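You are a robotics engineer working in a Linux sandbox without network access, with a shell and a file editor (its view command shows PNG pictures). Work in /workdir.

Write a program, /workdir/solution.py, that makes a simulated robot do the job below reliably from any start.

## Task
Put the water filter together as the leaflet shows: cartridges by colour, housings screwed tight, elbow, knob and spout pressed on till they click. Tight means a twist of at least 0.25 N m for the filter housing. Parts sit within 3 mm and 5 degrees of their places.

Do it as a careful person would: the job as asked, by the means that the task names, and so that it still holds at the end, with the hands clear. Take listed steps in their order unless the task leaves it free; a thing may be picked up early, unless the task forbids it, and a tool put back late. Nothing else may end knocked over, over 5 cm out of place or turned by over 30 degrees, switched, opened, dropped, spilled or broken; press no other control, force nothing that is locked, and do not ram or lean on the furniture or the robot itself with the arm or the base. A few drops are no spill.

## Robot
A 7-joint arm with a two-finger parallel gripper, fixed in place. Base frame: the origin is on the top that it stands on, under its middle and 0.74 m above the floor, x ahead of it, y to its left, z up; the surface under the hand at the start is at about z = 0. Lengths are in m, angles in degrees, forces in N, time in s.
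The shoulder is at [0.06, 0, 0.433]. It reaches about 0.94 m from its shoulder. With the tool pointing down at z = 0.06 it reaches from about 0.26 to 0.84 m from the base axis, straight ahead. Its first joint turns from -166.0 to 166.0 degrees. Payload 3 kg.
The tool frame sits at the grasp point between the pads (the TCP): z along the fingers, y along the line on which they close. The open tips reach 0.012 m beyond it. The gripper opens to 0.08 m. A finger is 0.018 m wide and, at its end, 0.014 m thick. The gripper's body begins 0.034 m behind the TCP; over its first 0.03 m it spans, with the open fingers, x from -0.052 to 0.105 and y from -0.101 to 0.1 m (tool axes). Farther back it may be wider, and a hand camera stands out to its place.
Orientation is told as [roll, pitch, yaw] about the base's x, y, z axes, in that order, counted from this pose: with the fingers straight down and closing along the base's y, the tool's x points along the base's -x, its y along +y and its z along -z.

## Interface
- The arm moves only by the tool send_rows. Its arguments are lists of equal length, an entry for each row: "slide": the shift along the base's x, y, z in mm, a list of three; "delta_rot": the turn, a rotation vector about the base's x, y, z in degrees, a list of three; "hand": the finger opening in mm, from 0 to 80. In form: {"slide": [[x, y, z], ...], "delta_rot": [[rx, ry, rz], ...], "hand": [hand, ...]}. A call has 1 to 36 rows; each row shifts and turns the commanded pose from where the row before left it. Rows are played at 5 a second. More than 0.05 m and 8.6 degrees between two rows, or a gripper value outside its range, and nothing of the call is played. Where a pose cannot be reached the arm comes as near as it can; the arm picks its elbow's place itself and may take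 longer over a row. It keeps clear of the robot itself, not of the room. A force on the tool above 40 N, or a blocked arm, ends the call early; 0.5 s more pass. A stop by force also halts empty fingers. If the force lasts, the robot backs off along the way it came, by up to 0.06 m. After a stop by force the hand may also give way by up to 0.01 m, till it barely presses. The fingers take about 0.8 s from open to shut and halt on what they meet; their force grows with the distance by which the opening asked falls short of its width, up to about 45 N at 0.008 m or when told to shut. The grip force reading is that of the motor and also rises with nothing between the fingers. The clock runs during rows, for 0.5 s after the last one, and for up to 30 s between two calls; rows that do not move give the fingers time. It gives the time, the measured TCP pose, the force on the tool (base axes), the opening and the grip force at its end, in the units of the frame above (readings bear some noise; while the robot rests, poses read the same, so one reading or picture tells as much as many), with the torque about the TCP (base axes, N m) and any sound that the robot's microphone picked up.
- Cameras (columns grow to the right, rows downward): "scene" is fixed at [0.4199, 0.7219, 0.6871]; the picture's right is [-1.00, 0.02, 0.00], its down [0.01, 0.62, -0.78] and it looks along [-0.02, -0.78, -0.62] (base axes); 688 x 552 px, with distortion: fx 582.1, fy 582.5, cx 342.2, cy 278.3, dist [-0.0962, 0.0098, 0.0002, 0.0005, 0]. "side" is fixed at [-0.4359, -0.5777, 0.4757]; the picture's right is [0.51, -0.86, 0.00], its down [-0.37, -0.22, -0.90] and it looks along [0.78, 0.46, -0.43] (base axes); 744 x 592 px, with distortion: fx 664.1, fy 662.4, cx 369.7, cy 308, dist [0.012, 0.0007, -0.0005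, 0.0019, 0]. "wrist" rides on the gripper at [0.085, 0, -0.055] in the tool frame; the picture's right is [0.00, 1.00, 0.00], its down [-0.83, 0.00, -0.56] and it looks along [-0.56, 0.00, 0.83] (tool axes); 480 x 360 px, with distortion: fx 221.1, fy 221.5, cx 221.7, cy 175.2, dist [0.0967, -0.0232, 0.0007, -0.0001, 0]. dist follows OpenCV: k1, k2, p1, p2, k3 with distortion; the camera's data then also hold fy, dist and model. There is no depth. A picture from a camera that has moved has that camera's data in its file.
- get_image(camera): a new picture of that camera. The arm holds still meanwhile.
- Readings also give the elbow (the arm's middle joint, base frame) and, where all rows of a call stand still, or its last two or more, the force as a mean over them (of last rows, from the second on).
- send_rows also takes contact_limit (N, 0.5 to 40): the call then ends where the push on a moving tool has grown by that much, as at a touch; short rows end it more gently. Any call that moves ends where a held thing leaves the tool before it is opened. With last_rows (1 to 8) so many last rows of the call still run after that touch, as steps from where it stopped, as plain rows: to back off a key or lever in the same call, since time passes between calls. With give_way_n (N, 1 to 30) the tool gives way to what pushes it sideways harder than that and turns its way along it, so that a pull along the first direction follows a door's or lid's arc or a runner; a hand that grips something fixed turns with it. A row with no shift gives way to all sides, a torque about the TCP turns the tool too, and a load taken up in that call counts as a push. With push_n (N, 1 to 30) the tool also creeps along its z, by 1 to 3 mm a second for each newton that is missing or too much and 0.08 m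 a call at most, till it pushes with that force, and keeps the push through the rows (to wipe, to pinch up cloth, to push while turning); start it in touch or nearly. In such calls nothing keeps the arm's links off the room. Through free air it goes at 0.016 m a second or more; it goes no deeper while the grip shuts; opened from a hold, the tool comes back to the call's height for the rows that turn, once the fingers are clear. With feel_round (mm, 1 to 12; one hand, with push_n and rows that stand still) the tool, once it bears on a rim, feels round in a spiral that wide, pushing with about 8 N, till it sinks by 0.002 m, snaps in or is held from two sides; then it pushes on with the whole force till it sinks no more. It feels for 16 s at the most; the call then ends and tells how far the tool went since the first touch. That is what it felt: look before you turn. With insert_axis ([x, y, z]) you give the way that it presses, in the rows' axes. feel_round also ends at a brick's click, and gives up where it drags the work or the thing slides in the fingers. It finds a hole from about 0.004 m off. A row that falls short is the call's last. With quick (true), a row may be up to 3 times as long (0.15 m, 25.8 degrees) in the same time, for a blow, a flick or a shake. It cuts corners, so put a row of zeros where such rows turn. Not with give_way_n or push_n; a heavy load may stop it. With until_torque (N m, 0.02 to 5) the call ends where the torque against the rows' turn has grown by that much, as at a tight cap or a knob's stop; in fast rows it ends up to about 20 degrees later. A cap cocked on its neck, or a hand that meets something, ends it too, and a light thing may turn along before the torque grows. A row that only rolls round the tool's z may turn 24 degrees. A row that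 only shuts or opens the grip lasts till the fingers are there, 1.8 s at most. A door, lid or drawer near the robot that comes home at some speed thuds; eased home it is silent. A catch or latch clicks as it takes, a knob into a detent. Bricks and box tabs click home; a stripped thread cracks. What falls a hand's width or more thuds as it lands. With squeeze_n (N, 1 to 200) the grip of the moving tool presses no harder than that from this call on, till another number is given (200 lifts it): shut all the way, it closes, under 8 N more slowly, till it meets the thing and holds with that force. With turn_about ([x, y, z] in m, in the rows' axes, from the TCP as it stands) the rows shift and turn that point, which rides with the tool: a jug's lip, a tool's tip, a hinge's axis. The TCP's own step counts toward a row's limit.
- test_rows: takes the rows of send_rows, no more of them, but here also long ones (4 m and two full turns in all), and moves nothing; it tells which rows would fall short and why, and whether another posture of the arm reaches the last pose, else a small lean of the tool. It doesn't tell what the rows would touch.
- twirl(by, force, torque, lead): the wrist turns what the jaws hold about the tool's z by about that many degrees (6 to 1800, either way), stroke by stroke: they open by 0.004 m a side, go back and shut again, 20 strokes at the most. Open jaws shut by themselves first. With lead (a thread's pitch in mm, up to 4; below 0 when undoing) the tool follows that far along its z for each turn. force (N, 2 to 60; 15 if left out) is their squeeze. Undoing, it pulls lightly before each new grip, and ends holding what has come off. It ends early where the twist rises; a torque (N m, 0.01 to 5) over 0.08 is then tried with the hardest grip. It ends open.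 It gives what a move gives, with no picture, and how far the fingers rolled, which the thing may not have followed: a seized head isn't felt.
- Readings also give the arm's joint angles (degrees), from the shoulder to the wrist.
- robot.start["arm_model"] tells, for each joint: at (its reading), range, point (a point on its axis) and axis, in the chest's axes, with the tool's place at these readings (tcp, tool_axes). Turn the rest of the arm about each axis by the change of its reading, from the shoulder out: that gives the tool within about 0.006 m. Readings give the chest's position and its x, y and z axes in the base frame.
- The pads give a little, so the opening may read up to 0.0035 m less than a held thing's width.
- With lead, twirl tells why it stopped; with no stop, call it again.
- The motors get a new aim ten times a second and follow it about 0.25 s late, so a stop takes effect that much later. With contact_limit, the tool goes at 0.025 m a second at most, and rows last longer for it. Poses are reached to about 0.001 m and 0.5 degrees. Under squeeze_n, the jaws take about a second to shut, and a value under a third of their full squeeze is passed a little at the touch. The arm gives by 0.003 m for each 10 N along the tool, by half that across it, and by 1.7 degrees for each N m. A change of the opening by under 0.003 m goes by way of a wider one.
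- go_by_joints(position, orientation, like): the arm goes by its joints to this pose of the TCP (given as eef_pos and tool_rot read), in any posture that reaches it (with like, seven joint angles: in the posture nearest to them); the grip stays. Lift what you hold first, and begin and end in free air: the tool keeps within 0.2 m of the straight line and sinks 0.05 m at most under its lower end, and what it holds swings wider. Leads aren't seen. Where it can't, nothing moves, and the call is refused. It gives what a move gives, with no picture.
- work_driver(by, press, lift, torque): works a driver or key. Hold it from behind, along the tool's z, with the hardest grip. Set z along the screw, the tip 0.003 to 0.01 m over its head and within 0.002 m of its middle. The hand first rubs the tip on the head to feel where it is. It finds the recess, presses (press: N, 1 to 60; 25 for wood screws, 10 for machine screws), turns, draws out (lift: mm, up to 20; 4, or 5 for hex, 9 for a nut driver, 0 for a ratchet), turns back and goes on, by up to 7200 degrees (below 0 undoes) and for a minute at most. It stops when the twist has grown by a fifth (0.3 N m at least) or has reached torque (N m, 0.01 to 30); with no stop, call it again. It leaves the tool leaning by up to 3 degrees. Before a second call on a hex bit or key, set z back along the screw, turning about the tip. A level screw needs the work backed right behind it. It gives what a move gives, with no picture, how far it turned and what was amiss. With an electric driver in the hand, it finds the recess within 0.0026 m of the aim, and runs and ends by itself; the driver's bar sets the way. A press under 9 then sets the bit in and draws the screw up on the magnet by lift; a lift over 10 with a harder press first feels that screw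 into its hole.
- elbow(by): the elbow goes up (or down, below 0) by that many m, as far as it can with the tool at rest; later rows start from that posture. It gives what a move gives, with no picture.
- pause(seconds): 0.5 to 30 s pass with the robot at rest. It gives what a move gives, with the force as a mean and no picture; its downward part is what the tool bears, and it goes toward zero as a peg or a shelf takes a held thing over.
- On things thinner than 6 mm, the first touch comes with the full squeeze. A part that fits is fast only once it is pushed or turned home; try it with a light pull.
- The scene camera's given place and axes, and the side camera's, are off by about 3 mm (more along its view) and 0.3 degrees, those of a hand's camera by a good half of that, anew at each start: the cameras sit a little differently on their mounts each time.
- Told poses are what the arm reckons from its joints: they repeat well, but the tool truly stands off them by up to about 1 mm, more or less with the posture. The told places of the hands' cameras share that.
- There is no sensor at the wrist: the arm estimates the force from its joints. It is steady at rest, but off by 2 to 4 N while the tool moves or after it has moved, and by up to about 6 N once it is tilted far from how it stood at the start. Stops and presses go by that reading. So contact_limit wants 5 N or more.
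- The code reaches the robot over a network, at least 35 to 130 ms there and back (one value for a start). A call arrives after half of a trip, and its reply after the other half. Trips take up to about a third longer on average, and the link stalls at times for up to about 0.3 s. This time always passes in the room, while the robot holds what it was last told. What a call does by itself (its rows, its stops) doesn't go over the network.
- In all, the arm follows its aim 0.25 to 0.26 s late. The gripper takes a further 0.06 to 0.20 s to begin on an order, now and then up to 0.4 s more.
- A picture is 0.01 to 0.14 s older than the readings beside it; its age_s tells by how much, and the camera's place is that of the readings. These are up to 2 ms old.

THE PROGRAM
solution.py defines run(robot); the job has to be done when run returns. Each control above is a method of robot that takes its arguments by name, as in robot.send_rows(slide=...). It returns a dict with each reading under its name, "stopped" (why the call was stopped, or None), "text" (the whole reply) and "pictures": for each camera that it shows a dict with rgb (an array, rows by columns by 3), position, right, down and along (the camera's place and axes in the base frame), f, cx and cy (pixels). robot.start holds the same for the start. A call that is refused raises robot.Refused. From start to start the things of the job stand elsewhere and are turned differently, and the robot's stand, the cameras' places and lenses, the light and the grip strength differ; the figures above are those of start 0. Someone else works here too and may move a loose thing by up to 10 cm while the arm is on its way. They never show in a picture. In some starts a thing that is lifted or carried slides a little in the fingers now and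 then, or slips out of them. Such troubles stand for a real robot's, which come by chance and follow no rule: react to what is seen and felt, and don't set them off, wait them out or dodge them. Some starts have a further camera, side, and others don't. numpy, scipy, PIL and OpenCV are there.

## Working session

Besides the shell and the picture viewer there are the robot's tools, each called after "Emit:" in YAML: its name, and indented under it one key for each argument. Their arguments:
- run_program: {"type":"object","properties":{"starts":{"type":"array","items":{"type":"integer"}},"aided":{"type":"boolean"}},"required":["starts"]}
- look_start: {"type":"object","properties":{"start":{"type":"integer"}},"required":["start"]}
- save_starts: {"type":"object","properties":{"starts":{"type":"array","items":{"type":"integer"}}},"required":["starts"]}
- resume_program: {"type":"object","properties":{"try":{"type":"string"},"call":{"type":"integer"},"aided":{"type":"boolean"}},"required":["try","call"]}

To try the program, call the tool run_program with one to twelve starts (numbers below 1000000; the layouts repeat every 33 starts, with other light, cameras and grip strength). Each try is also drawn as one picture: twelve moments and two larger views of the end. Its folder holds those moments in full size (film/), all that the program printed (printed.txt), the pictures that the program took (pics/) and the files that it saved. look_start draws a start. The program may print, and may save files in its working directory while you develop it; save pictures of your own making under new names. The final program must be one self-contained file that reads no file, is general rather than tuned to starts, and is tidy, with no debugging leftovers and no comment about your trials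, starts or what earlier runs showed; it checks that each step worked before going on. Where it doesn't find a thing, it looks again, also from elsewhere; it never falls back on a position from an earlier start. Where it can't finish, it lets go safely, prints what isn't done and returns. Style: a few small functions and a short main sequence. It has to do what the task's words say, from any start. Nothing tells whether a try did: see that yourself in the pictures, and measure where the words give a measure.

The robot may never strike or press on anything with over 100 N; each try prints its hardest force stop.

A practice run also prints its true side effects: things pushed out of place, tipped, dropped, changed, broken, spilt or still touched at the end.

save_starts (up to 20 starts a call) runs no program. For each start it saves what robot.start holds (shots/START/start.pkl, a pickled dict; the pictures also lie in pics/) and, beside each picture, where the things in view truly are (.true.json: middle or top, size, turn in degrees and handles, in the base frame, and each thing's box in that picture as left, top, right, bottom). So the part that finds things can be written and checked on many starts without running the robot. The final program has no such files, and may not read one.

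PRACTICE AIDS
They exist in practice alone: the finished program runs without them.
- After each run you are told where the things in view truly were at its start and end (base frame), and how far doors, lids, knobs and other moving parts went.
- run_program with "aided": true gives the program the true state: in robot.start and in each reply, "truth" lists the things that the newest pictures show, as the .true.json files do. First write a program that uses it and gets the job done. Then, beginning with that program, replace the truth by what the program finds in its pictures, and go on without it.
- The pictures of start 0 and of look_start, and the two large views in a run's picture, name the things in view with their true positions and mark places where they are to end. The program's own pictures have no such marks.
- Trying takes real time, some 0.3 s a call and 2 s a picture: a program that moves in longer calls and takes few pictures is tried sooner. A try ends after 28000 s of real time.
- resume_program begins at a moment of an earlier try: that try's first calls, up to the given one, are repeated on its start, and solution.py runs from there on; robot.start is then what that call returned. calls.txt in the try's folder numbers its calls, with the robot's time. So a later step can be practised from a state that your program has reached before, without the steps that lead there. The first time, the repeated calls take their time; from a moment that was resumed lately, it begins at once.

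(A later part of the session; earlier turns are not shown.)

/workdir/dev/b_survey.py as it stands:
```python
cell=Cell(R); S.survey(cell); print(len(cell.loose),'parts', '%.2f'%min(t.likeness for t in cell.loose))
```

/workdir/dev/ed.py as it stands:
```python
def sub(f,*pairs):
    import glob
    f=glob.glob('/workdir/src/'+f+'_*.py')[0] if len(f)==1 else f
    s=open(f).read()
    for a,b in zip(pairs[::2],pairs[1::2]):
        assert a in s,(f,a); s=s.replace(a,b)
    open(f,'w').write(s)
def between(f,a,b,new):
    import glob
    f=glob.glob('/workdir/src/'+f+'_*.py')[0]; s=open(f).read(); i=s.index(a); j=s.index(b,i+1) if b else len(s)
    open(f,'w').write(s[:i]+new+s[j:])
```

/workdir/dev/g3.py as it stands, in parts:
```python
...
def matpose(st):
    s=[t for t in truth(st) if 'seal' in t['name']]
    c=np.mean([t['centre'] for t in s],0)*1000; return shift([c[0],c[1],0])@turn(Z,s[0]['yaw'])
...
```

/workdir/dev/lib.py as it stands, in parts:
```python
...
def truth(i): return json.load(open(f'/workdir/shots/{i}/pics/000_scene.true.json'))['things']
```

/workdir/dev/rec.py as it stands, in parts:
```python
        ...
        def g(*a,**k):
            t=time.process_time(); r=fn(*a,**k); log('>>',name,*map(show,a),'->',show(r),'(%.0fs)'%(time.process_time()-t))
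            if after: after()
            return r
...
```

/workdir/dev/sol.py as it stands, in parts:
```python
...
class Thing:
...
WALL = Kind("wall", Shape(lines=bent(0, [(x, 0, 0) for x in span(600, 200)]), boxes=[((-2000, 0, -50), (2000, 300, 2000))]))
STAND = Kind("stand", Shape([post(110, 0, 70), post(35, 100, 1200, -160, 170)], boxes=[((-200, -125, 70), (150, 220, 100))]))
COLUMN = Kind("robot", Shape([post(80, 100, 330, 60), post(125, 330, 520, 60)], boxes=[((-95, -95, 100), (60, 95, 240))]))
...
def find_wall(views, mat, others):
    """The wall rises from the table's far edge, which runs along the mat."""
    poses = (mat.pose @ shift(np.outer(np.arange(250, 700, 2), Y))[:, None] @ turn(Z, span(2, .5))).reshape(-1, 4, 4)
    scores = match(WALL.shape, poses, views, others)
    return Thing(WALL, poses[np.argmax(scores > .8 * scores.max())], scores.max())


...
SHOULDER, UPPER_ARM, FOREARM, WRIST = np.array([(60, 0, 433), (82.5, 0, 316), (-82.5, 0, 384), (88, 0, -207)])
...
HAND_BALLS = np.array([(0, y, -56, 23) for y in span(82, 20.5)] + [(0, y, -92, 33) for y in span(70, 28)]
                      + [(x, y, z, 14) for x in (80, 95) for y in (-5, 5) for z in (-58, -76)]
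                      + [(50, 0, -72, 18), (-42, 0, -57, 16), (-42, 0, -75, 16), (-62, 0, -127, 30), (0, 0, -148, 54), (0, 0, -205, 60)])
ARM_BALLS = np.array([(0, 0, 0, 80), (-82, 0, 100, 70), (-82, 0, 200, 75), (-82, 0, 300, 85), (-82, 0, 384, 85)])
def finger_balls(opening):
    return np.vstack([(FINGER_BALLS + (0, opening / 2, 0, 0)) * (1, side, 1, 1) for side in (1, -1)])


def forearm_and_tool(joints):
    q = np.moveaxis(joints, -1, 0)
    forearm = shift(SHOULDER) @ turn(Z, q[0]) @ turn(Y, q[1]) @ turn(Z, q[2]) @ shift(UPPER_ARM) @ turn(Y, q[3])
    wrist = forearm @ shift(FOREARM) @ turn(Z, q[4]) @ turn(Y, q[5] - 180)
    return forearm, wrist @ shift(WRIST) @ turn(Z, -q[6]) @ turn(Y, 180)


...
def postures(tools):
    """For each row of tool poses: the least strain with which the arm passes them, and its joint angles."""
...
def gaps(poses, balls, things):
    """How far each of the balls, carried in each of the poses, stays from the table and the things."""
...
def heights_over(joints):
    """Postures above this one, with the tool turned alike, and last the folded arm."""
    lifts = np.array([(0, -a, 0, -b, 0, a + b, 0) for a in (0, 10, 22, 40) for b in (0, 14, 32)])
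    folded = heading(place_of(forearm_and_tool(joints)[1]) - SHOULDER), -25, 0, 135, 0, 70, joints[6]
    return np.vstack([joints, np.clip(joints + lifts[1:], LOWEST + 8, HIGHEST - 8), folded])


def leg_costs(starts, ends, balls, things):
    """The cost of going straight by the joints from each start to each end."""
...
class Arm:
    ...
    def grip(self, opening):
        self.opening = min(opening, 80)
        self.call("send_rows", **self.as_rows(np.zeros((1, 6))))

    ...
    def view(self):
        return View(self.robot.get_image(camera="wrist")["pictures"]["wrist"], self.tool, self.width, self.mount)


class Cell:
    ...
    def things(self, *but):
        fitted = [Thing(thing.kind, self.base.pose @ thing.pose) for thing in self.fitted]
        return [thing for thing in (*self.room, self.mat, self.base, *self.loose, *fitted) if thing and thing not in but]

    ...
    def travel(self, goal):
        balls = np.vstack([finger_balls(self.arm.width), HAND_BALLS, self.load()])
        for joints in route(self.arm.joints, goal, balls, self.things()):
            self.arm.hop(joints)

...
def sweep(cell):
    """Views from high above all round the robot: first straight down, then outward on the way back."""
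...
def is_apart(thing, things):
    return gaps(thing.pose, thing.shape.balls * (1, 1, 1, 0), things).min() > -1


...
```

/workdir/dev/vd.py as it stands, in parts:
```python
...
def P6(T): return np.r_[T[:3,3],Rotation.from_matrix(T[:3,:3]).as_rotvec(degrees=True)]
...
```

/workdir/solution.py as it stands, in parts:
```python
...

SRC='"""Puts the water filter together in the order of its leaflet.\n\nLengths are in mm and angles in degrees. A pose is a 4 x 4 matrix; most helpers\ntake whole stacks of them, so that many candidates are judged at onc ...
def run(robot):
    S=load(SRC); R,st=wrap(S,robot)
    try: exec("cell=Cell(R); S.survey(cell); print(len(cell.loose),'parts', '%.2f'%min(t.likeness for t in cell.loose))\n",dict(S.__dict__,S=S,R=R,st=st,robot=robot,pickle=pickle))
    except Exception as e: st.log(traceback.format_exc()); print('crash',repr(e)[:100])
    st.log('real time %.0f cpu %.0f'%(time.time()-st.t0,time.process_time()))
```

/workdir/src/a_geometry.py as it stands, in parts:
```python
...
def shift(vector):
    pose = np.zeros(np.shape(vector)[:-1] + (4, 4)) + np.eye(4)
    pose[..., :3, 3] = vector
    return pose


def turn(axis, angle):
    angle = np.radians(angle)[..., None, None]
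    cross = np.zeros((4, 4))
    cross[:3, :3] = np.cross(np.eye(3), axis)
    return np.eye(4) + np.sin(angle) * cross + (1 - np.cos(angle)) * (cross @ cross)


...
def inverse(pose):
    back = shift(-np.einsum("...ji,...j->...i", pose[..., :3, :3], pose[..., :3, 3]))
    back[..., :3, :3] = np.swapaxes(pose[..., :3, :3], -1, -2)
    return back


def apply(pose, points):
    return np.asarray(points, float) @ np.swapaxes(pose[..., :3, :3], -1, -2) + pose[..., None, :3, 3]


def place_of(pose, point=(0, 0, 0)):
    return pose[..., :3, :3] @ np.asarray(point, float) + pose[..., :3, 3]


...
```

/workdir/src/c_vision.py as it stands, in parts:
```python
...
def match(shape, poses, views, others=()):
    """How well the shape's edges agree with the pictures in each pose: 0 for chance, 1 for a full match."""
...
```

```bash
cd /workdir; cat src/f_arm.py; cat src/g_cell.py; cat src/h_survey.py
```

```text
# ------------------------------------------------------------------ moving

class Arm:
    """The robot's controls in mm, with its latest readings."""

    def __init__(self, robot):
        self.robot, self.opening, self.mount = robot, 80, np.eye(4)
        self.read(robot.start)

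    def read(self, reply):
        self.tool = shift(np.array(reply["eef_pos"]) * 1000)
        self.tool[:3, :3] = Rotation.from_euler("xyz", reply["tool_rot"], degrees=True).as_matrix() * (-1, 1, -1)
        self.joints, self.width = np.array(reply["joint angles"]), reply["gripper_width"] * 1000
        self.push, self.stopped, self.text = reply["contact_force"][2], reply["stopped"], reply["text"]

    def call(self, control, **arguments):
        try:
            self.read(getattr(self.robot, control)(**arguments))
        except self.robot.Refused as refusal:
            raise Trouble(f"{control} was refused: {refusal}") from None

    def as_rows(self, steps):
        steps = np.array(steps, float)
        return dict(slide=steps[:, :3].tolist(), delta_rot=steps[:, 3:].tolist(), hand=[float(self.opening)] * len(steps))

    def grip(self, opening):
        self.opening = min(opening, 80)
        self.call("send_rows", **self.as_rows(np.zeros((1, 6))))

    def nudge(self, vector):
        self.call("send_rows", **self.as_rows([(*vector, 0, 0, 0)]))

    def slide(self, goal, pace=20, **limits):
        """Goes straight to the goal, by the pace in each row."""
        way = difference(self.tool, goal)
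        count = int(np.clip(np.ceil(max(length(way[:3]) / pace, length(way[3:]) / 6)), 1, 36))
        self.call("send_rows", **self.as_rows([way / count] * count), **limits)

    def glide(self, goal, pace=20, **limits):
        """As slide, where nothing should be in the way."""
        self.slide(goal, pace, **limits)
        if length(difference(self.tool, goal)[:3]) > 4:
            raise Trouble(f"the hand fell short: {self.stopped}")

    def can_pass(self, poses):
        steps = [difference(a, b) for a, b in zip([self.tool, *poses], poses)]
        return "every row is in reach" in self.robot.test_rows(**self.as_rows(steps))["text"]

    def hop(self, goal):
        """Goes straight by the joints, in stages short enough for the robot to accept."""
        count = int(np.ceil((np.abs(goal - self.joints) * (1, 1, 1, 1, 1, 1, .3)).max() / 50 - .02))
        for joints in np.linspace(self.joints, goal, count + 1)[1:]:
            tool = forearm_and_tool(joints)[1]
            angles = Rotation.from_matrix(tool[:3, :3] * (-1, 1, -1)).as_euler("xyz", degrees=True)
            self.call("go_by_joints", position=(place_of(tool) / 1000).tolist(), orientation=angles.tolist(), like=joints.tolist())
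            if self.stopped:
                raise Trouble(f"the arm was stopped: {self.stopped}")

    def view(self):
        return View(self.robot.get_image(camera="wrist")["pictures"]["wrist"], self.tool, self.width, self.mount)


class Cell:
    """What stands where, and the arm's moves and looks among it."""

    def __init__(self, robot):
        self.arm = Arm(robot)
        self.room = [Thing(STAND, np.eye(4)), Thing(COLUMN, np.eye(4))]
        self.base = self.mat = self.held = None     # the held thing's pose is told in the tool's frame
        self.loose, self.fitted = [], []            # the fitted things' poses are told in the base's frame
        self.balked = []                            # tool poses that the arm would not take

    def things(self, *but):
        fitted = [Thing(thing.kind, self.base.pose @ thing.pose) for thing in self.fitted]
        return [thing for thing in (*self.room, self.mat, self.base, *self.loose, *fitted) if thing and thing not in but]

    def load(self):
        """The balls of the held thing in the tool's frame."""
        if not self.held:
            return np.zeros((0, 4))
        return np.c_[apply(self.held.pose, self.held.shape.balls[:, :3]), self.held.shape.balls[:, 3]]

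    def travel(self, goal):
        balls = np.vstack([finger_balls(self.arm.width), HAND_BALLS, self.load()])
        for joints in route(self.arm.joints, goal, balls, self.things()):
            self.arm.hop(joints)

    def look_at(self, point, distance, earlier=()):
        """A view of the point from about that far, from another side than the earlier views."""
        yaw, slant, far = grid(np.arange(0, 360, 20), (-10, 12, 25, 38, 52), np.array([1, 1.3, 1.7]) * distance).T
        cameras = shift(point) @ turn(Z, yaw) @ withdrawn(turn(Y, 180 - slant), far)
        tools, eyes = cameras @ inverse(CAMERA), place_of(cameras)
        things = self.things()
        cost, joints = postures(tools[:, None])
        cost += (crowding(tools, np.vstack([finger_balls(80), HAND_BALLS]), things, 20, 15) + arm_crowding(np.nan_to_num(joints[:, 0]), things)
                 + np.nan_to_num(np.abs(joints[:, 0] - self.arm.joints).max(1)) / 70 + 6 * far / distance + ((slant - 25) / 25) ** 2)
        blockers = [thing for thing in things if thing.shape.distance(apply(inverse(thing.pose), [point]))[0] > 3]
        for spot in point + circle(12, (0, 120, 240)) + 5 * Z:
            cost += 4 * hidden(np.tile(spot, (len(eyes), 1)), eyes, blockers)
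        for view in earlier:
            cost += 8 * np.exp(-(length(unit(eyes - point) - unit(place_of(view.pose) - point)) / .45) ** 2)
        if cost.min() > BLOCKED:
            raise Trouble("there is no place to look from")
        self.arm.grip(80)
        self.travel(joints[cost.argmin(), 0])
        return self.arm.view()

    def inspect(self, points, distance=210):
        views = []
        for point in points:
            views.append(self.look_at(point, distance, views))
        return views


# --------------------------------------------------------------- surveying

EVERYWHERE = np.array([250., 0, 0]), 700


def sweep(cell):
    """Views from high above all round the robot: first straight down, then outward on the way back."""
    side = -1 if cell.arm.joints[0] > 0 else 1
    bearings = side * span(120, 30)
    views = []
    cell.arm.grip(80)
    for bearing, tilt in [*((bearing, 30) for bearing in bearings), *((bearing - side * 15, 2) for bearing in bearings[:0:-1])]:
        tool = shift((60, 0, 370)) @ turn(Z, bearing) @ shift((390, 0, 0)) @ turn(Y, 180 + tilt)
        cell.travel(postures(tool[None, None])[1][0, 0])
        views.append(cell.arm.view())
    return views


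def sure_of(thing, least, name):
    if not thing or thing.likeness < least:
        raise Trouble(f"the {name} was not found")
    return thing


def find_base(views, others):
    bosses = sites(ring_cue(22.7), views, EVERYWHERE, 47.2, 5, others)
    sockets = sites(ring_cue(12), views, EVERYWHERE, 53.3, 4, others)
    found = [turned_about(BASE, bosses, [(0, 14, 0)], views), turned_about(BASE, sockets, [(150, 20, 0), (-150, 12, 0)], views)]
    return sure_of(best_of(filter(None, found)), .25, "base")


def map_room(cell, views):
    """Finds the leaflet, the mat and the wall, which stay where they are."""
    leaflet = sure_of(find_leaflet(views), .2, "leaflet")
    others = [*cell.room, leaflet]
    seals = sites(ring_cue(28.5), views, EVERYWHERE, 18, 6, others)
    mat = sure_of(turned_about(MAT, seals, [(0, y, 0) for y in (-90, 0, 90)], views), .3, "mat")
    cell.room += [leaflet, sure_of(find_wall(views, mat, others), .2, "wall")]
    cell.mat = mat


def calibrate(cell, views):
    """Finds how the camera really sits on the hand, from the base as seen from all round."""
    views = views + cell.inspect(apply(cell.base.pose, [(x, 0, 55) for x in (-110, -110, 0, 0, 120, 120)]))
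    for _ in range(2):
        cell.base.pose = refine(BASE.shape, cell.base.pose, views, (3, 3, .3, 0, 0, 1), others=cell.room, mount_spread=(2, 2, 2, .2, .2, .2))
    cell.mat.pose = refine(MAT.shape, cell.mat.pose, views, (2, 2, 0, 0, 0, .5), others=cell.room)
    return views


def is_apart(thing, things):
    return gaps(thing.pose, thing.shape.balls * (1, 1, 1, 0), things).min() > -1


def wanted(cell, kind):
    return kind.count - sum(thing.kind is kind for thing in cell.fitted + cell.loose)


def find_parts(cell, views, fallen):
    """Fills the list of loose parts with the best sightings."""
    cell.loose = []
    found = [thing for kind in PARTS[:-1] if wanted(cell, kind) for thing in sightings(kind, views, EVERYWHERE, cell.room, fallen)]
    found.append(find_spout(views, cell.mat, cell.room))
    for thing in sorted(found, key=lambda thing: -thing.likeness):
        reachable = length(thing.middle[:2] - SHOULDER[:2]) < 950
        if thing.likeness > .2 and reachable and wanted(cell, thing.kind) and is_apart(thing, cell.things()):
            cell.loose.append(thing)


def survey(cell):
    """Finds everything, looking closer at what is small or doubtful and farther round for what is missing."""
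    first = not cell.mat
    views = sweep(cell)
    cell.base = find_base(views, cell.room)
    if first:
        map_room(cell, views)
    find_parts(cell, views, not first)
    if first:
        views = calibrate(cell, views)
    for again in range(3):
        aims = [thing.middle for thing in cell.loose if thing.likeness < .5 or (thing.kind.colour == BLUE and not again)]
        if any(wanted(cell, kind) for kind in PARTS):
            spots = (SHOULDER * (1, 1, 0) + circle(radius, span(120, step) + 10 * again) for radius, step in ((230, 60), (620, 30)))
            aims += [spot for spot in np.vstack(list(spots)) if gaps(shift(spot + 20 * Z), np.zeros((1, 4)), cell.room)[0] > 10]
        if not aims:
            break
        views += [cell.look_at(aim, 260, facing(views, aim, count=1)) for aim in sorted(aims, key=lambda aim: heading(aim - SHOULDER))]
        find_parts(cell, views, not first or again > 0)
        if all(thing.likeness > .4 for thing in cell.loose) and not any(wanted(cell, kind) for kind in PARTS):
            break
```

```bash
cd /workdir; cat dev/vd.py dev/mk.py dev/rec.py dev/b_survey.py dev/ed.py dev/t2.py; cat dev/d1.py | head -50; cat dev/g3.py | head -30; ls runs/014_start0 shots | head -80; ls start0/pics pics | head -50
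```

```text
import sys,glob,pickle,json,re,os
def source(): return ''.join(open(f).read() for f in sorted(glob.glob('/workdir/src/?_*.py')))
open('/workdir/dev/sol.py','w').write(source())
from sol import *
import sol
from lib import tile,save,truth
np.set_printoptions(precision=2,suppress=True,linewidth=170)
def old(run,pat,mount=None,opening=80):
    mount=np.eye(4) if mount is None else mount; V=[]
    for f in sorted(glob.glob(f'/workdir/runs/{run}/v_*.pkl')):
        if re.search(pat,f.split('/')[-1]):
            d=pickle.load(open(f,'rb')); T=shift(d['p']*1000); T[:3,:3]=d['Rt']
            v=View(d,T,opening,mount); v.raw=d['rgb']; v.truth=d.get('truth'); V.append(v)
    return V
def draw(v,items,P,half,size=300,gain=1.3,others=()):
    P=np.array(P,float); e=place_of(v.pose); a=unit(P-e); D=length(P-e)
    u=unit(-v.pose[:3,0]+a*(a@v.pose[:3,0])); w=np.cross(a,u); g=(np.arange(size)+.5)/size*2*half-half
    px=v.project(P+g[None,:,None]*u+g[:,None,None]*w).astype(np.float32)
    im=cv2.convertScaleAbs(cv2.remap(getattr(v,'raw',v.rgb),px,None,cv2.INTER_CUBIC),alpha=gain); im[sample(v.open,px)<.5,1]//=2
    for k,(shape,pose) in enumerate(items):
        l,_,_,sh=v.outline(shape,pose,others); q=apply(pose,l[sh])-e; q=q*(D/(q@a))[:,None]
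        for x,y in zip(q@u,q@w):
            x,y=int((x+half)/half/2*size),int((y+half)/half/2*size)
            if 0<=x<size-1 and 0<=y<size-1: im[y:y+2,x:x+2]=[(255,0,0),(0,255,0)][k%2]
    return im
def show(ims,cols): save('/workdir/tmp/a.png',tile(ims,cols))
def P6(T): return np.r_[T[:3,3],Rotation.from_matrix(T[:3,:3]).as_rotvec(degrees=True)]
def dims(make,p0,cases,reaches=(3,2,2,1.5,1.5,1.5),sig=2):
    """cases: (pose, views, spread); fits the shape's numbers"""
    names=list(p0); x0=np.array([p0[k] for k in names],float); x=x0.copy(); poses=[c[0] for c in cases]
    for reach in reaches:
        S=make(**dict(zip(names,x))); SS=[]
        for i in range(len(x)):
            for h in(.01,-.01):
                s=make(**dict(zip(names,x+h*np.eye(len(x))[i])))
                if len(s.edges[0])==len(S.edges[0]): SS.append((s,h)); break
        J=[];r=[];w=[]; n=len(x)+6*len(cases)
        for c,(p,V,spread) in enumerate(cases):
            ax=shift(place_of(poses[c],S.middle))
            for v in V:
                l,px,nr,sh=v.outline(S,poses[c])
                if not sh.any(): continue
                o,cl=nearest_edges(v,px[sh],nr[sh],reach); j=np.zeros((len(px),n))
                for i,(s,h) in enumerate(SS): j[:,i]=((v.project(apply(poses[c],s.outline(apply(inverse(poses[c]),[place_of(v.pose)]))[0]))-px)*nr).sum(1)/h*sig
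                for i in range(6): j[:,len(x)+6*c+i]=((v.project(apply(ax@twist(np.eye(6)[i]*.01*spread[i])@inverse(ax)@poses[c],l))-px)*nr).sum(1)/.01
                J.append(j[sh]);r.append(o);w.append(cl)
        J=np.vstack(J);r=np.concatenate(r);w=np.concatenate(w); st=np.zeros(n)
        for sc in(reach/2,reach/3,reach/4):
            W=J.T*(w/(1+((r-J@st)/sc)**2)); st=np.linalg.solve(W@J+np.eye(n),W@r-np.r_[(x-x0)/sig,np.zeros(n-len(x))])
        x+=st[:len(x)]*sig
        for c,(p,V,spread) in enumerate(cases):
            ax=shift(place_of(poses[c],S.middle)); poses[c]=ax@twist(st[len(x)+6*c:][:6]*spread)@inverse(ax)@poses[c]
    print({k:round(float(a),1) for k,a in zip(names,x)},'res',np.median(np.abs(r[w>.3])).round(2),len(r))
    return dict(zip(names,x)),poses
"""builds /workdir/solution.py: mk.py [dev BODYFILE | final]"""
import sys,glob
src=''.join(open(f).read() for f in sorted(glob.glob('/workdir/src/?_*.py')))
if sys.argv[1]=='final': open('/workdir/solution.py','w').write(src)
else:
    body=open(sys.argv[2]).read() if len(sys.argv)>2 else 'S.run(R)'
    open('/workdir/solution.py','w').write(open('/workdir/dev/rec.py').read()+f'''
SRC={src!r}
def run(robot):
    S=load(SRC); R,st=wrap(S,robot)
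    try: exec({body!r},dict(S.__dict__,S=S,R=R,st=st,robot=robot,pickle=pickle))
    except Exception as e: st.log(traceback.format_exc()); print('crash',repr(e)[:100])
    st.log('real time %.0f cpu %.0f'%(time.time()-st.t0,time.process_time()))
''')
"""dev wrapper: logs calls and saves views"""
import sys,pickle,time,traceback,types,os,copy
import numpy as np
def load(src):
    m=types.ModuleType('sol'); sys.modules['sol']=m; exec(compile(src,'sol.py','exec'),m.__dict__); return m
def J(v,f='%.1f'): return ' '.join(f%x for x in np.ravel(v))
def wrap(S,robot):
    f=open('log.txt','w'); st=types.SimpleNamespace(n=0,truth=robot.start.get('truth'),t0=time.time(),clock=0,calls=0,cell=None)
    def log(*a): print('%6.1f'%st.clock,*a,file=f,flush=True)
    def P(T): return J(T[:3,3])+' lean %.1f yaw %.1f'%(min(S.lean(T),180-S.lean(T)) if T[2,2]<-.3 else S.lean(T),S.heading(T[:3,1])-90)
    S.log=log; S.P=P
    class R:
        Refused=robot.Refused; start=robot.start
        def __getattr__(s,name):
            def call(**kw):
                st.calls+=1
                try: r=getattr(robot,name)(**kw)
                except robot.Refused as e: log('REFUSED',name,str(e)[:200]); raise
                if r.get('truth'): st.truth=r['truth']
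                if name=='get_image':
                    st.n+=1; a=st.cell.arm
                    pickle.dump(dict(r['pictures']['wrist'],tool=a.tool,width=a.width,mount=a.mount.copy(),truth=r.get('truth')),open(f'w_{st.n:03d}.pkl','wb')); log(f'#{st.calls} view',st.n)
                elif name=='test_rows':
                    if 'every row' not in r['text']: log('TEST',r['text'][:200].replace('\n','|'))
                else:
                    st.clock=r['clock']
                    ex=[l.replace('the commanded pose is now the measured one','').replace('the force on the tool','F')[:150] for l in r['text'].split('\n') if l.split(':')[0] not in('clock','eef_pos','tool_rot','contact_force','ft_torque','gripper_width','finger_force','joint angles','elbow','chest position','chest axes') and not l.startswith(('joints allow','stops so far','mean force'))]
                    what=J(np.sum(kw['slide'],0))+' n%d'%len(kw['slide']) if name=='send_rows' else 'dq %.0f'%np.abs(np.array(r['joint angles'])-kw['like']).max() if name=='go_by_joints' else str(kw)
                    log(f'#{st.calls}',name[:4],what,'| p',J(np.array(r['eef_pos'])*1000),'r',J(r['tool_rot'],'%.0f'),'F',J(r['contact_force'],'%.0f'),'w %.1f'%(r['gripper_width']*1000),*ex)
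                return r
            return call
    init=S.Cell.__init__
    def init2(s,r): init(s,r); st.cell=s
    S.Cell.__init__=init2
    ti=S.Trouble.__init__
    def ti2(s,*a): log('TROUBLE',*a); Exception.__init__(s,*a)
    S.Trouble.__init__=ti2
    def state(name):
        c=st.cell; d=lambda t:t and (t.kind.name,t.pose.copy(),t.likeness)
        pickle.dump(dict(room=[d(t) for t in c.room],base=d(c.base),mat=d(c.mat),held=d(c.held),loose=[d(t) for t in c.loose],fitted=[d(t) for t in c.fitted],mount=c.arm.mount.copy(),joints=c.arm.joints,calls=st.calls,n=st.n),open(name+'.pkl','wb'))
    def show(x):
        if isinstance(x,S.Thing): return f'<{x.kind.name} {P(x.pose)} L{x.likeness:.2f}>'
        if isinstance(x,S.Kind): return x.name
        if isinstance(x,np.ndarray): return P(x) if x.shape==(4,4) else J(x) if x.size<8 else ''
        if isinstance(x,(float,np.floating)): return '%.2f'%x
        if isinstance(x,(bool,int,str,np.bool_)): return str(x)
        if isinstance(x,tuple): return ' '.join(map(show,x))
        return ''
    def trace(name,after=None):
        if not hasattr(S,name): return
        fn=getattr(S,name)
        def g(*a,**k):
            t=time.process_time(); r=fn(*a,**k); log('>>',name,*map(show,a),'->',show(r),'(%.0fs)'%(time.process_time()-t))
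            if after: after()
            return r
        setattr(S,name,g)
    def parts():
        for t in st.cell.loose: log('     ',show(t))
    trace('find_parts',parts); trace('find_base'); trace('find_leaflet'); trace('find_wall'); trace('turned_about'); trace('calibrate',lambda:log('mount',J(S.difference(np.eye(4),st.cell.arm.mount),'%.2f')))
    trace('survey',lambda:state('survey_%d'%st.calls))
    for n in('plan_grip','plan_seat','refit','refit_held','refit_base','locate','seated_error','better_place','move_base','screw','pick','place','insert','stand_up'): trace(n)
    trace('fit',lambda:state('fit_%02d'%len(st.cell.fitted)))
    st.state=state; st.log=log
    return R(),st
cell=Cell(R); S.survey(cell); print(len(cell.loose),'parts', '%.2f'%min(t.likeness for t in cell.loose))
def sub(f,*pairs):
    import glob
    f=glob.glob('/workdir/src/'+f+'_*.py')[0] if len(f)==1 else f
    s=open(f).read()
    for a,b in zip(pairs[::2],pairs[1::2]):
        assert a in s,(f,a); s=s.replace(a,b)
    open(f,'w').write(s)
def between(f,a,b,new):
    import glob
    f=glob.glob('/workdir/src/'+f+'_*.py')[0]; s=open(f).read(); i=s.index(a); j=s.index(b,i+1) if b else len(s)
    open(f,'w').write(s[:i]+new+s[j:])
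from vd import *
from d1 import err
import cProfile,pstats
for st in (0,29,26):
    V=old(f'014_start{st}','survey'); c=type('C',(),{})(); c.room=[Thing(STAND,np.eye(4)),Thing(COLUMN,np.eye(4))]; c.fitted=[]; c.loose=[]; c.things=lambda:Cell.things(c)
    map_room(c,V); ys=np.arange(380,500,4); print(match(WALL.shape,c.mat.pose@shift(np.outer(ys,Y)),V,c.room[:3]))
    print('spout',find_spout(V,c.mat,c.room).likeness)
    pr=cProfile.Profile(); pr.enable()
    for k in(CARTRIDGES[1],HOUSING,ELBOW): print(k.name,['%.2f(%.0f)'%(t.likeness,err(st,k,t.pose)[0]) for t in sightings(k,V,EVERYWHERE,c.room)])
    pr.disable()
pstats.Stats(pr).sort_stats('tottime').print_stats(6)
from vd import *
import time
from g3 import matpose
NAMES={'seal':'seal','white cartridge':'white','black cartridge':'black','orange cartridge':'orange','stopper':'stopper','housing':'filter housing','screen':'screen','elbow':'elbow','spout':'spout','base':'base','knob':'knob'}
def err(st,kind,pose):
    T=[t for t in truth(st) if NAMES[kind.name] in t['name']]
    if not T: return 999,None
    d=[length(np.array(t['centre'])*1000-place_of(pose,(9,0,18) if kind is ELBOW else (0,0,(t['size'][2]*500)))) for t in T]; k=int(np.argmin(d)); return d[k],T[k]
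if __name__=='__main__':
  for st in map(int,sys.argv[1:]):
    V=old(f'014_start{st}','survey'); mid=np.array([250,0,0.]); t=time.time()
    s,B=turned_about(BASE,sites(ring_cue(22.7),V,mid,640,47.2,8),[(0,14,0)],V)
    B=refine(BASE.shape,B,V,[2,2,0,0,0,1],mount_spread=[2,2,2,.2,.2,.2])
    print('START',st,'base %.2f %.1f'%(s,err(st,BASE,B)[0]),'%.1fs'%(time.time()-t))
    for kind in PARTS[:-1]:
        t=time.time(); S=sorted(sightings(kind,V,mid,640),key=lambda x:-x[0])
        print('  ',kind.name[:7],'%.0fs'%(time.time()-t),*['%.2f(%.0f,%.0f°)'%(s,err(st,kind,p)[0],lean(p)) for s,p in S[:kind.count+3]])
        if kind is SEAL:
            t=time.time(); s,M=turned_about(MAT,[place_of(p)*(1,1,0) for _,p in S[:3]],[(0,y,0) for y in(-90,0,90)],V); print('   mat %.2f'%s,P6(inverse(matpose(st))@M),'%.0fs'%(time.time()-t))
from vd import *
from g1 import defaults
m100,m1=pickle.load(open('mounts.pkl','rb'))
def mat(x0=-42,x1=158,yy=135,zt=8,xa=72,xb=128,py=90,r=9.5,rh=6.5,h=20,hb=20,hs=33,xs=128,ys=90):
    c=[(x0,-yy,zt),(x1,-yy,zt),(x1,yy,zt),(x0,yy,zt),(x0,-yy,zt)]
    return Shape([q for x,y,hh in((xa,-py,h),(xa,0,h),(xa,py,h),(xb,-py,hb)) for q in(post(r,zt,hh,x,y),post(rh,hh,hh+.1,x,y))]+[post(r,zt,hs,xs,ys)],lines=bent(0,c))
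def matpose(st):
    s=[t for t in truth(st) if 'seal' in t['name']]
    c=np.mean([t['centre'] for t in s],0)*1000; return shift([c[0],c[1],0])@turn(Z,s[0]['yaw'])
if __name__=='__main__':
  V=old('004_start1','mat|screen|elbow',m1)+old('007_start1','002_pre',m1,16)+old('012_start1','015_spout',m1)
  T=matpose(1); p=defaults(mat)
  for it in range(3):
    p,(T,)=dims(mat,p,[(T,V,[.5,.5,0,0,0,.5])],sig=3)
  print(P6(T),P6(matpose(1)))
  S=mat(**p)
  show([draw(V[k],[(S,T)],place_of(T,(x,y,20)),h,380,1.8) for k,x,y,h in((3,128,-90,40),(4,128,-90,40),(3,72,-90,40),(5,128,90,50),(6,128,90,50),(5,50,0,160),(6,50,0,160),(7,72,-90,60))],4)
runs/014_start0:
calls.txt
film
film.png
log.txt
pics
printed.txt
solution.py
v_001_survey.pkl
v_002_survey.pkl
v_003_survey.pkl
v_004_survey.pkl
v_005_survey.pkl
v_006_survey.pkl
v_007_survey.pkl
v_008_survey.pkl
v_009_elbow.pkl
v_010_elbow.pkl
v_011_screen.pkl
v_012_screen.pkl

shots:
0
1
10
11
12
13
14
15
16
17
18
19
2
20
21
22
23
24
25
26
27
28
29
3
30
31
32
4
5
6
7
8
9
pics:

start0/pics:
000_scene.json
000_scene.png
000_side.json
000_side.png
000_wrist.json
000_wrist.png
```

View /workdir/start0/pics/000_scene.png

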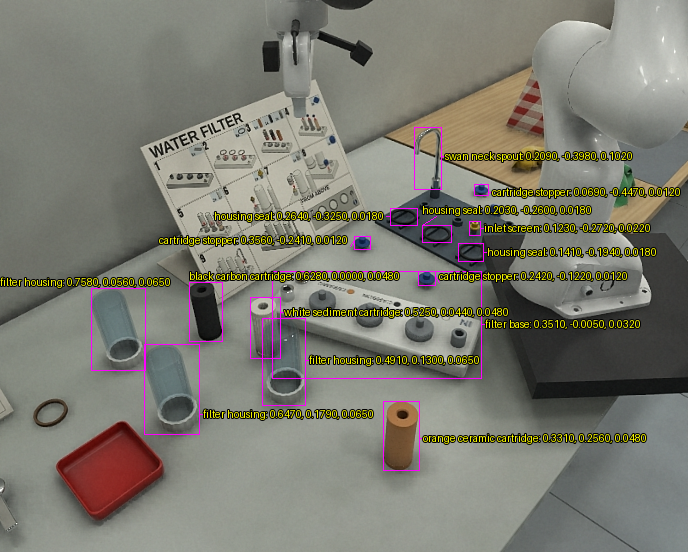

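```bash
cd /workdir/dev; cat > /tmp/e1.py <<'E'
import sys; sys.path.insert(0,'/workdir/dev')
from ed import *
sub('a','from itertools import combinations, product','from itertools import product')
between('d','def find_wall','def find_spout','''def find_wall(views, mat, others):
    """The wall rises behind the table's far edge, which runs along the mat."""
    poses = mat.pose @ shift(np.outer(np.arange(300, 700, 2), Y))
    scores = match(WALL.shape, poses, views, others)
    return Thing(WALL, poses[np.argmax(scores > .5 * scores.max())], scores.max())


''')
sub('h','is_apart(thing, cell.things())','is_apart(thing, cell.things(cell.mat))')
E
python3 /tmp/e1.py; cd ..; python3 dev/mk.py dev dev/b_survey.py; ls -la solution.py
```

```text
-rw-r--r-- 1 agent agent 51457 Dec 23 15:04 solution.py
```

Emit:
run_program:
  starts: [0,29,26]
  aided: true

```text
start 0: the program ran to its end; ended at 1 s after 1 calls; force stops 0; side effects: none; picture: runs/015_start0/film.png
truly, at the start (base frame, m): filter base middle [0.351, -0.005, 0.032], turned -25.0 degrees; housing seal middle [0.141, -0.194, 0.018], turned -137.0 degrees; white sediment cartridge middle [0.525, 0.044, 0.048], turned -72.0 degrees; cartridge stopper middle [0.356, -0.241, 0.012], turned 142.0 degrees; housing seal middle [0.203, -0.26, 0.018], turned -137.0 degrees; black carbon cartridge middle [0.628, 0.0, 0.048], turned -152.0 degrees; cartridge stopper middle [0.069, -0.447, 0.012], turned 48.0 degrees; housing seal middle [0.264, -0.325, 0.018], turned -137.0 degrees; orange ceramic cartridge middle [0.331, 0.256, 0.048], turned -170.0 degrees; cartridge stopper middle [0.242, -0.122, 0.012], turned -38.0 degrees; inlet screen middle [0.123, -0.272, 0.022], turned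 2.0 degrees; filter housing middle [0.491, 0.13, 0.065], turned 101.0 degrees; filter housing middle [0.647, 0.179, 0.065], turned 143.0 degrees; filter housing middle [0.758, 0.056, 0.065], turned -171.0 degrees; inlet elbow middle [-0.106, -0.216, 0.018], turned 81.0 degrees; swan neck spout middle [0.209, -0.398, 0.102], turned 133.0 degrees
truly, at the end (base frame, m): filter base middle [0.351, -0.005, 0.032], turned -25.0 degrees; housing seal middle [0.141, -0.194, 0.018], turned -137.0 degrees; white sediment cartridge middle [0.525, 0.044, 0.048], turned -72.0 degrees; cartridge stopper middle [0.356, -0.241, 0.012], turned 142.0 degrees; housing seal middle [0.203, -0.26, 0.018], turned -137.0 degrees; black carbon cartridge middle [0.628, 0.0, 0.048], turned -152.0 degrees; cartridge stopper middle [0.069, -0.447, 0.012], turned 48.0 degrees; housing seal middle [0.264, -0.325, 0.018], turned -137.0 degrees; orange ceramic cartridge middle [0.331, 0.256, 0.048], turned -170.0 degrees; cartridge stopper middle [0.242, -0.122, 0.012], turned -38.0 degrees; inlet screen middle [0.123, -0.272, 0.022], turned 2.0 degrees; filter housing middle [0.491, 0.13, 0.065], turned 101.0 degrees; filter housing middle [0.647, 0.179, 0.065], turned 143.0 degrees; filter housing middle [0.758, 0.056, 0.065], turned -171.0 degrees; inlet elbow middle [-0.106, -0.216, 0.018], turned 81.0 degrees; swan neck spout middle [0.209, -0.398, 0.102], turned 133.0 degrees
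crash Trouble('there is no free way for the arm')

start 29: the program ran to its end; ended at 1 s after 1 calls; force stops 0; side effects: none; picture: runs/015_start29/film.png
truly, at the start (base frame, m): filter base middle [0.294, 0.395, 0.032], turned -94.0 degrees; housing seal middle [0.182, 0.138, 0.018], turned -93.0 degrees; white sediment cartridge middle [0.176, 0.519, 0.048], turned -116.0 degrees; cartridge stopper middle [0.447, 0.032, 0.012], turned -85.0 degrees; housing seal middle [0.272, 0.132, 0.018], turned -93.0 degrees; black carbon cartridge middle [0.379, 0.663, 0.048], turned 82.0 degrees; cartridge stopper middle [0.461, 0.355, 0.012], turned -177.0 degrees; housing seal middle [0.362, 0.127, 0.018], turned -93.0 degrees; orange ceramic cartridge middle [0.087, 0.553, 0.048], turned -57.0 degrees; cartridge stopper middle [0.55, 0.098, 0.012], turned 15.0 degrees; inlet screen middle [0.302, 0.057, 0.022], turned -162.0 degrees; filter housing middle [0.094, 0.662, 0.065], turned 143.0 degrees; filter housing middle [0.196, 0.738, 0.065], turned 138.0 degrees; filter housing middle [0.319, 0.767, 0.065], turned 156.0 degrees; inlet elbow middle [0.178, -0.016, 0.026], turned 75.0 degrees; swan neck spout middle [0.372, 0.036, 0.102], turned 177.0 degrees
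truly, at the end (base frame, m): filter base middle [0.294, 0.395, 0.032], turned -94.0 degrees; housing seal middle [0.182, 0.138, 0.018], turned -93.0 degrees; white sediment cartridge middle [0.176, 0.519, 0.048], turned -116.0 degrees; cartridge stopper middle [0.447, 0.032, 0.012], turned -85.0 degrees; housing seal middle [0.272, 0.132, 0.018], turned -93.0 degrees; black carbon cartridge middle [0.379, 0.663, 0.048], turned 82.0 degrees; cartridge stopper middle [0.461, 0.355, 0.012], turned -177.0 degrees; housing seal middle [0.362, 0.127, 0.018], turned -93.0 degrees; orange ceramic cartridge middle [0.087, 0.553, 0.048], turned -57.0 degrees; cartridge stopper middle [0.55, 0.098, 0.012], turned 15.0 degrees; inlet screen middle [0.302, 0.057, 0.022], turned -162.0 degrees; filter housing middle [0.094, 0.662, 0.065], turned 143.0 degrees; filter housing middle [0.196, 0.738, 0.065], turned 138.0 degrees; filter housing middle [0.319, 0.767, 0.065], turned 156.0 degrees; inlet elbow middle [0.178, -0.016, 0.026], turned 75.0 degrees; swan neck spout middle [0.372, 0.036, 0.102], turned 177.0 degrees
crash Trouble('there is no free way for the arm')

start 26: the program ran to its end; ended at 1 s after 1 calls; force stops 0; side effects: none; picture: runs/015_start26/film.png
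truly, at the start (base frame, m): filter base middle [0.339, 0.393, 0.032], turned -83.0 degrees; housing seal middle [0.225, 0.148, 0.018], turned -90.0 degrees; white sediment cartridge middle [0.335, 0.648, 0.048], turned 88.0 degrees; cartridge stopper middle [0.193, 0.318, 0.012], turned 175.0 degrees; housing seal middle [0.315, 0.148, 0.018], turned -90.0 degrees; black carbon cartridge middle [0.522, 0.657, 0.048], turned -2.0 degrees; cartridge stopper middle [0.492, 0.075, 0.012], turned 159.0 degrees; housing seal middle [0.405, 0.148, 0.018], turned -90.0 degrees; orange ceramic cartridge middle [0.155, 0.556, 0.048], turned 95.0 degrees; cartridge stopper middle [0.462, 0.248, 0.012], turned 166.0 degrees; inlet screen middle [0.464, -0.082, 0.014], turned -93.0 degrees; filter housing middle [0.204, 0.714, 0.065], turned 94.0 degrees; filter housing middle [0.282, 0.758, 0.065], turned -88.0 degrees; filter housing middle [0.44, 0.76, 0.065], turned -61.0 degrees; inlet elbow middle [0.244, -0.057, 0.018], turned -57.0 degrees; swan neck spout middle [0.42, 0.058, 0.102], turned 180.0 degrees
truly, at the end (base frame, m): filter base middle [0.339, 0.393, 0.032], turned -83.0 degrees; housing seal middle [0.225, 0.148, 0.018], turned -90.0 degrees; white sediment cartridge middle [0.335, 0.648, 0.048], turned 88.0 degrees; cartridge stopper middle [0.193, 0.318, 0.012], turned 175.0 degrees; housing seal middle [0.315, 0.148, 0.018], turned -90.0 degrees; black carbon cartridge middle [0.522, 0.657, 0.048], turned -2.0 degrees; cartridge stopper middle [0.492, 0.075, 0.012], turned 159.0 degrees; housing seal middle [0.405, 0.148, 0.018], turned -90.0 degrees; orange ceramic cartridge middle [0.155, 0.556, 0.048], turned 95.0 degrees; cartridge stopper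 middle [0.462, 0.248, 0.012], turned 166.0 degrees; inlet screen middle [0.464, -0.082, 0.014], turned -93.0 degrees; filter housing middle [0.204, 0.714, 0.065], turned 94.0 degrees; filter housing middle [0.282, 0.758, 0.065], turned -88.0 degrees; filter housing middle [0.44, 0.76, 0.065], turned -61.0 degrees; inlet elbow middle [0.244, -0.057, 0.018], turned -57.0 degrees; swan neck spout middle [0.42, 0.058, 0.102], turned 180.0 degrees
crash Trouble('there is no free way for the arm')
```

```bash
cd /workdir/dev; cat > t3.py <<'E'
from vd import *
q=np.array([13.2, -17.0, -34.1, 146.6, -12.7, 48.3, -11.1])
print(P6(forearm_and_tool(q)[1]))
room=[Thing(STAND,np.eye(4)),Thing(COLUMN,np.eye(4))]
balls=np.vstack([finger_balls(80),HAND_BALLS])
for bearing,tilt in [(-120,30),(0,30),(120,30),(105,2),(-105,2)]:
    tool = shift((60, 0, 370)) @ turn(Z, bearing) @ shift((390, 0, 0)) @ turn(Y, 180 + tilt)
    c,j=postures(tool[None,None]); g=j[0,0]; print(c,g,P6(forearm_and_tool(g)[1]))
    print(' gaps',gaps(forearm_and_tool(g)[1],balls,room).min(), gaps(forearm_and_tool(g)[0],ARM_BALLS,room[:1]))
    ups,downs=heights_over(q),heights_over(g)
    print(leg_costs(q[None],ups,balls,room)); print(leg_costs(downs,g[None],balls,room).T); print(leg_costs(ups,downs,balls,room).min())
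E
python3 t3.py; cat lib.py | head -60
```

```text
[ 460.84 -152.28  352.89    0.15  179.99   -0.03]
[0.1] [-137.25   -4.42   17.01  130.54    0.98   83.69   -1.  ] [-135.   -337.75  370.   -139.3   -80.43  -37.33]
 gaps 197.7647065904033 [183.42 256.   304.92 356.43 412.06]
[[0.   0.53 0.83 0.47 0.54 0.83 0.67 0.67 0.84 1.01 0.97 1.02 0.88]]
[[0.   0.53 0.83 0.47 0.54 0.83 0.67 0.67 0.84 0.98 0.97 1.02 0.64]]
1.977389347699285
[0.08] [-17.25  -4.42  17.01 130.54   0.98  83.69  -1.  ] [ 450.   -0.  370.   -0. -150.    0.]
 gaps 354.84788753345157 [208.19 334.72 405.94 473.32 506.47]
[[0.   0.53 0.83 0.47 0.54 0.83 0.67 0.67 0.84 1.01 0.97 1.02 0.88]]
[[0.   0.53 0.83 0.47 0.54 0.83 0.68 0.68 0.86 6.2  6.19 6.31 0.65]]
0.5902452558138156
[0.08] [102.75  -4.42  17.01 130.54   0.98  83.69  -1.  ] [-135.    337.75  370.    139.3   -80.43   37.33]
 gaps 79.16459586252566 [106.35  15.76  -8.54  17.83  70.64]
[[0.   0.53 0.83 0.47 0.54 0.83 0.67 0.67 0.84 1.01 0.97 1.02 0.88]]
[[   0.    525.91  785.58  503.56  578.37  863.83  791.65  827.56 1410.7  1907.67 1992.46 2105.12  657.69]]
361.0029657485185
[0.03] [102.26 -21.93   2.74 150.81   1.27  53.1   -1.  ] [ -40.94  376.71  370.    141.82 -108.83    2.48]
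 gaps 130.26462397169317 [193.73 105.48  63.47  47.32  68.67]
[[0.   0.53 0.83 0.47 0.54 0.83 0.67 0.67 0.84 1.01 0.97 1.02 0.88]]
[[0.   1.25 1.84 1.27 1.55 2.38 1.83 2.02 3.34 4.89 6.38 7.56 1.31]]
1.9983789621826749
[0.03] [-107.74  -21.93    2.74  150.81    1.27   53.1    -1.  ] [ -40.94 -376.71  370.   -141.82 -108.83   -2.48]
 gaps 158.12411518209774 [155.59 221.76 267.47 316.24 369.73]
[[0.   0.53 0.83 0.47 0.54 0.83 0.67 0.67 0.84 1.01 0.97 1.02 0.88]]
[[0.   0.53 0.83 0.47 0.54 0.83 0.7  0.67 0.84 1.35 0.98 1.02 0.56]]
1.7272187534398684
import numpy as np, cv2, json, glob, pickle
from scipy.spatial.transform import Rotation as Rot
R0=np.diag([-1.,1,-1])
def rot(r): return Rot.from_euler('xyz',r,degrees=True).as_matrix()@R0
def rpy(R): return Rot.from_matrix(R@R0).as_euler('xyz',degrees=True)
def Rz(a): return Rot.from_euler('z',a,degrees=True).as_matrix()
class Cam:
    def __init__(s,d,rgb=None):
        s.p=np.array(d['position'],float); R=np.array([d['right'],d['down'],d['along']],float)
        u,_,v=np.linalg.svd(R); s.R=u@v
        s.K=np.array([[d['f'],0,d['cx']],[0,d.get('fy',d['f']),d['cy']],[0,0,1]]); s.D=np.array(d.get('dist',[0]*5),float)
        s.rgb=d['rgb'] if rgb is None else rgb
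    def proj(s,P):
        q=(np.asarray(P,float)-s.p)@s.R.T
        z=np.maximum(q[...,2],1e-3); x=q[...,0]/z; y=q[...,1]/z
        k1,k2,p1,p2,k3=s.D; r2=np.minimum(x*x+y*y,3.0); g=1+r2*(k1+r2*(k2+r2*k3))
        return np.stack([s.K[0,0]*(x*g+2*p1*x*y+p2*(r2+2*x*x))+s.K[0,2], s.K[1,1]*(y*g+p1*(r2+2*y*y)+2*p2*x*y)+s.K[1,2]],-1)
    def ray(s,uv):
        uv=np.asarray(uv,float); q=cv2.undistortPointsIter(uv.reshape(-1,1,2),s.K,s.D,None,None,(3,30,1e-9)).reshape(-1,2)
        d=np.c_[q,np.ones(len(q))]@s.R
        return (d/np.linalg.norm(d,axis=1,keepdims=True)).reshape(uv.shape[:-1]+(3,))
    def hit(s,uv,z):
        d=s.ray(uv); return s.p+d*((z-s.p[2])/d[...,2])[...,None]
    def warp(s,o,u,v,nu,nv):
        a,b=np.meshgrid(np.arange(nu),np.arange(nv))
        uv=s.proj(np.asarray(o)+a[...,None]*np.asarray(u)+b[...,None]*np.asarray(v)).astype(np.float32)
        return cv2.remap(s.rgb,uv[...,0],uv[...,1],cv2.INTER_CUBIC)
def load(png):
    return Cam(json.load(open(png[:-4]+'.json')),cv2.imread(png)[...,::-1].copy())
def save(f,rgb): cv2.imwrite(f,rgb[...,::-1])
def tri(cams,uvs):
    A=np.zeros((3,3));b=np.zeros(3)
    for c,uv in zip(cams,uvs):
        d=c.ray(uv);M=np.eye(3)-np.outer(d,d);A+=M;b+=M@c.p
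    return np.linalg.solve(A,b)
def tile(ims,cols):
    h=max(i.shape[0] for i in ims); w=max(i.shape[1] for i in ims); rows=(len(ims)+cols-1)//cols
    M=np.zeros((rows*h,cols*w,3),np.uint8)
    for k,i in enumerate(ims):
        r,c=divmod(k,cols); M[r*h:r*h+i.shape[0],c*w:c*w+i.shape[1]]=i
    return M
def truth(i): return json.load(open(f'/workdir/shots/{i}/pics/000_scene.true.json'))['things']
```

```bash
cd /workdir/dev; cat > t3.py <<'E'
from vd import *
from g3 import matpose
room=[Thing(STAND,np.eye(4)),Thing(COLUMN,np.eye(4))]
balls=np.vstack([finger_balls(80),HAND_BALLS])
bear=np.linspace(-120,105,8)
Q=[]
for bearing,tilt in [(b,30) for b in bear]+[(b,2) for b in bear]:
    tool = shift((60, 0, 370)) @ turn(Z, bearing) @ shift((390, 0, 0)) @ turn(Y, 180 + tilt)
    Q.append(postures(tool[None,None])[1][0,0])
Q=np.array(Q); F,T=forearm_and_tool(Q)
print(gaps(F,ARM_BALLS,room[:1]).min(1),gaps(T,balls,room).min(1))
for st in range(33):
    m=matpose(st); w=Thing(WALL,m@shift((0,415,0)))
    s=place_of(inverse(m),SHOULDER)
    print(st,'shoulder in mat',s[:2].round(),'gap %.0f'%gaps(T,balls,[w]).min(), end=' | ')
    P=np.array([t['centre'] for t in truth(st)])*1000; L=apply(inverse(m),P); print(L.min(0)[:2].round(),L.max(0)[:2].round())
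E
python3 t3.py
```

```text
[183.42 208.77 221.52 219.26 202.4  174.22 141.31  60.37 166.49 143.57 126.28 121.55 131.53 151.82 150.02  47.32] [197.76 197.76 197.76 354.85 354.85 315.68 197.76 151.23 158.12 158.12 158.12 158.12 158.12 158.12 158.12 130.26]
0 shoulder in mat [ -73. -287.] gap 155 | [-624. -290.] [226. 148.]
1 shoulder in mat [-166. -240.] gap 107 | [-660. -182.] [239. 311.]
2 shoulder in mat [ -95. -273.] gap 144 | [-641. -147.] [246. 253.]
3 shoulder in mat [  -2. -205.] gap 73 | [-628. -272.] [157. 182.]
4 shoulder in mat [ 141. -203.] gap 71 | [-622. -104.] [240. 195.]
5 shoulder in mat [  98. -205.] gap 73 | [-601. -260.] [152. 194.]
6 shoulder in mat [ 178. -224.] gap 98 | [-581. -150.] [253. 172.]
7 shoulder in mat [ -52. -255.] gap 123 | [-621. -207.] [240. 211.]
8 shoulder in mat [-102. -255.] gap 123 | [-598. -210.] [245. 272.]
9 shoulder in mat [ -96. -199.] gap 64 | [-585. -197.] [237. 173.]
10 shoulder in mat [-154. -179.] gap 48 | [-661. -141.] [172. 297.]
11 shoulder in mat [ -52. -205.] gap 73 | [-602. -256.] [242. 135.]
12 shoulder in mat [ -95. -296.] gap 159 | [-596. -269.] [138. 244.]
13 shoulder in mat [  53. -268.] gap 140 | [-566. -196.] [227. 255.]
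14 shoulder in mat [  59. -237.] gap 100 | [-563. -123.] [286. 258.]
15 shoulder in mat [ -36. -251.] gap 126 | [-593. -159.] [232. 308.]
16 shoulder in mat [ -70. -252.] gap 114 | [-626. -228.] [232. 171.]
17 shoulder in mat [ -52. -255.] gap 123 | [-631. -148.] [243. 187.]
18 shoulder in mat [   5. -273.] gap 144 | [-603. -198.] [205. 181.]
19 shoulder in mat [-108. -264.] gap 129 | [-597. -168.] [219. 349.]
20 shoulder in mat [-157. -176.] gap 40 | [-623.  -90.] [233. 294.]
21 shoulder in mat [-102. -205.] gap 73 | [-598. -211.] [223. 272.]
22 shoulder in mat [-152. -255.] gap 123 | [-623. -155.] [224. 174.]
23 shoulder in mat [ -93. -221.] gap 89 | [-696. -189.] [230. 164.]
24 shoulder in mat [  48. -255.] gap 123 | [-631. -145.] [222. 179.]
25 shoulder in mat [ 148. -255.] gap 123 | [-623. -221.] [221. 149.]
26 shoulder in mat [ 148. -255.] gap 123 | [-612. -160.] [230. 207.]
27 shoulder in mat [-144. -223.] gap 94 | [-526. -202.] [204. 214.]
28 shoulder in mat [ 148. -255.] gap 123 | [-620. -235.] [234. 292.]
29 shoulder in mat [ 143. -205.] gap 77 | [-636. -207.] [153. 279.]
30 shoulder in mat [-144. -273.] gap 144 | [-610. -244.] [198. 297.]
31 shoulder in mat [  48. -255.] gap 123 | [-639.  -90.] [220. 236.]
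32 shoulder in mat [ -98. -199.] gap 66 | [-602. -191.] [212. 235.]
```

```bash
cd /workdir/dev; cat > /tmp/e1.py <<'E'
import sys; sys.path.insert(0,'/workdir/dev')
from ed import *
between('h','def sweep','def sure_of','''def sweep(cell):
    """Views from high above all round the robot: first straight down, then outward on the way back."""
    bearings = np.linspace(-120, 104, 17)[::1 if cell.arm.joints[0] < 0 else -1]
    views = []
    cell.arm.grip(80)
    for bearing, tilt in [*product(bearings[::2], [30]), *product(bearings[-2::-2], [2])]:
        tool = shift((60, 0, 370)) @ turn(Z, bearing) @ shift((380, 0, 0)) @ turn(Y, 180 + tilt)
        cell.travel(postures(tool[None, None])[1][0, 0])
        views.append(cell.arm.view())
    return views


''')
E
python3 /tmp/e1.py; cd ..; python3 dev/mk.py dev dev/b_survey.py
```

```text
(no output)
```

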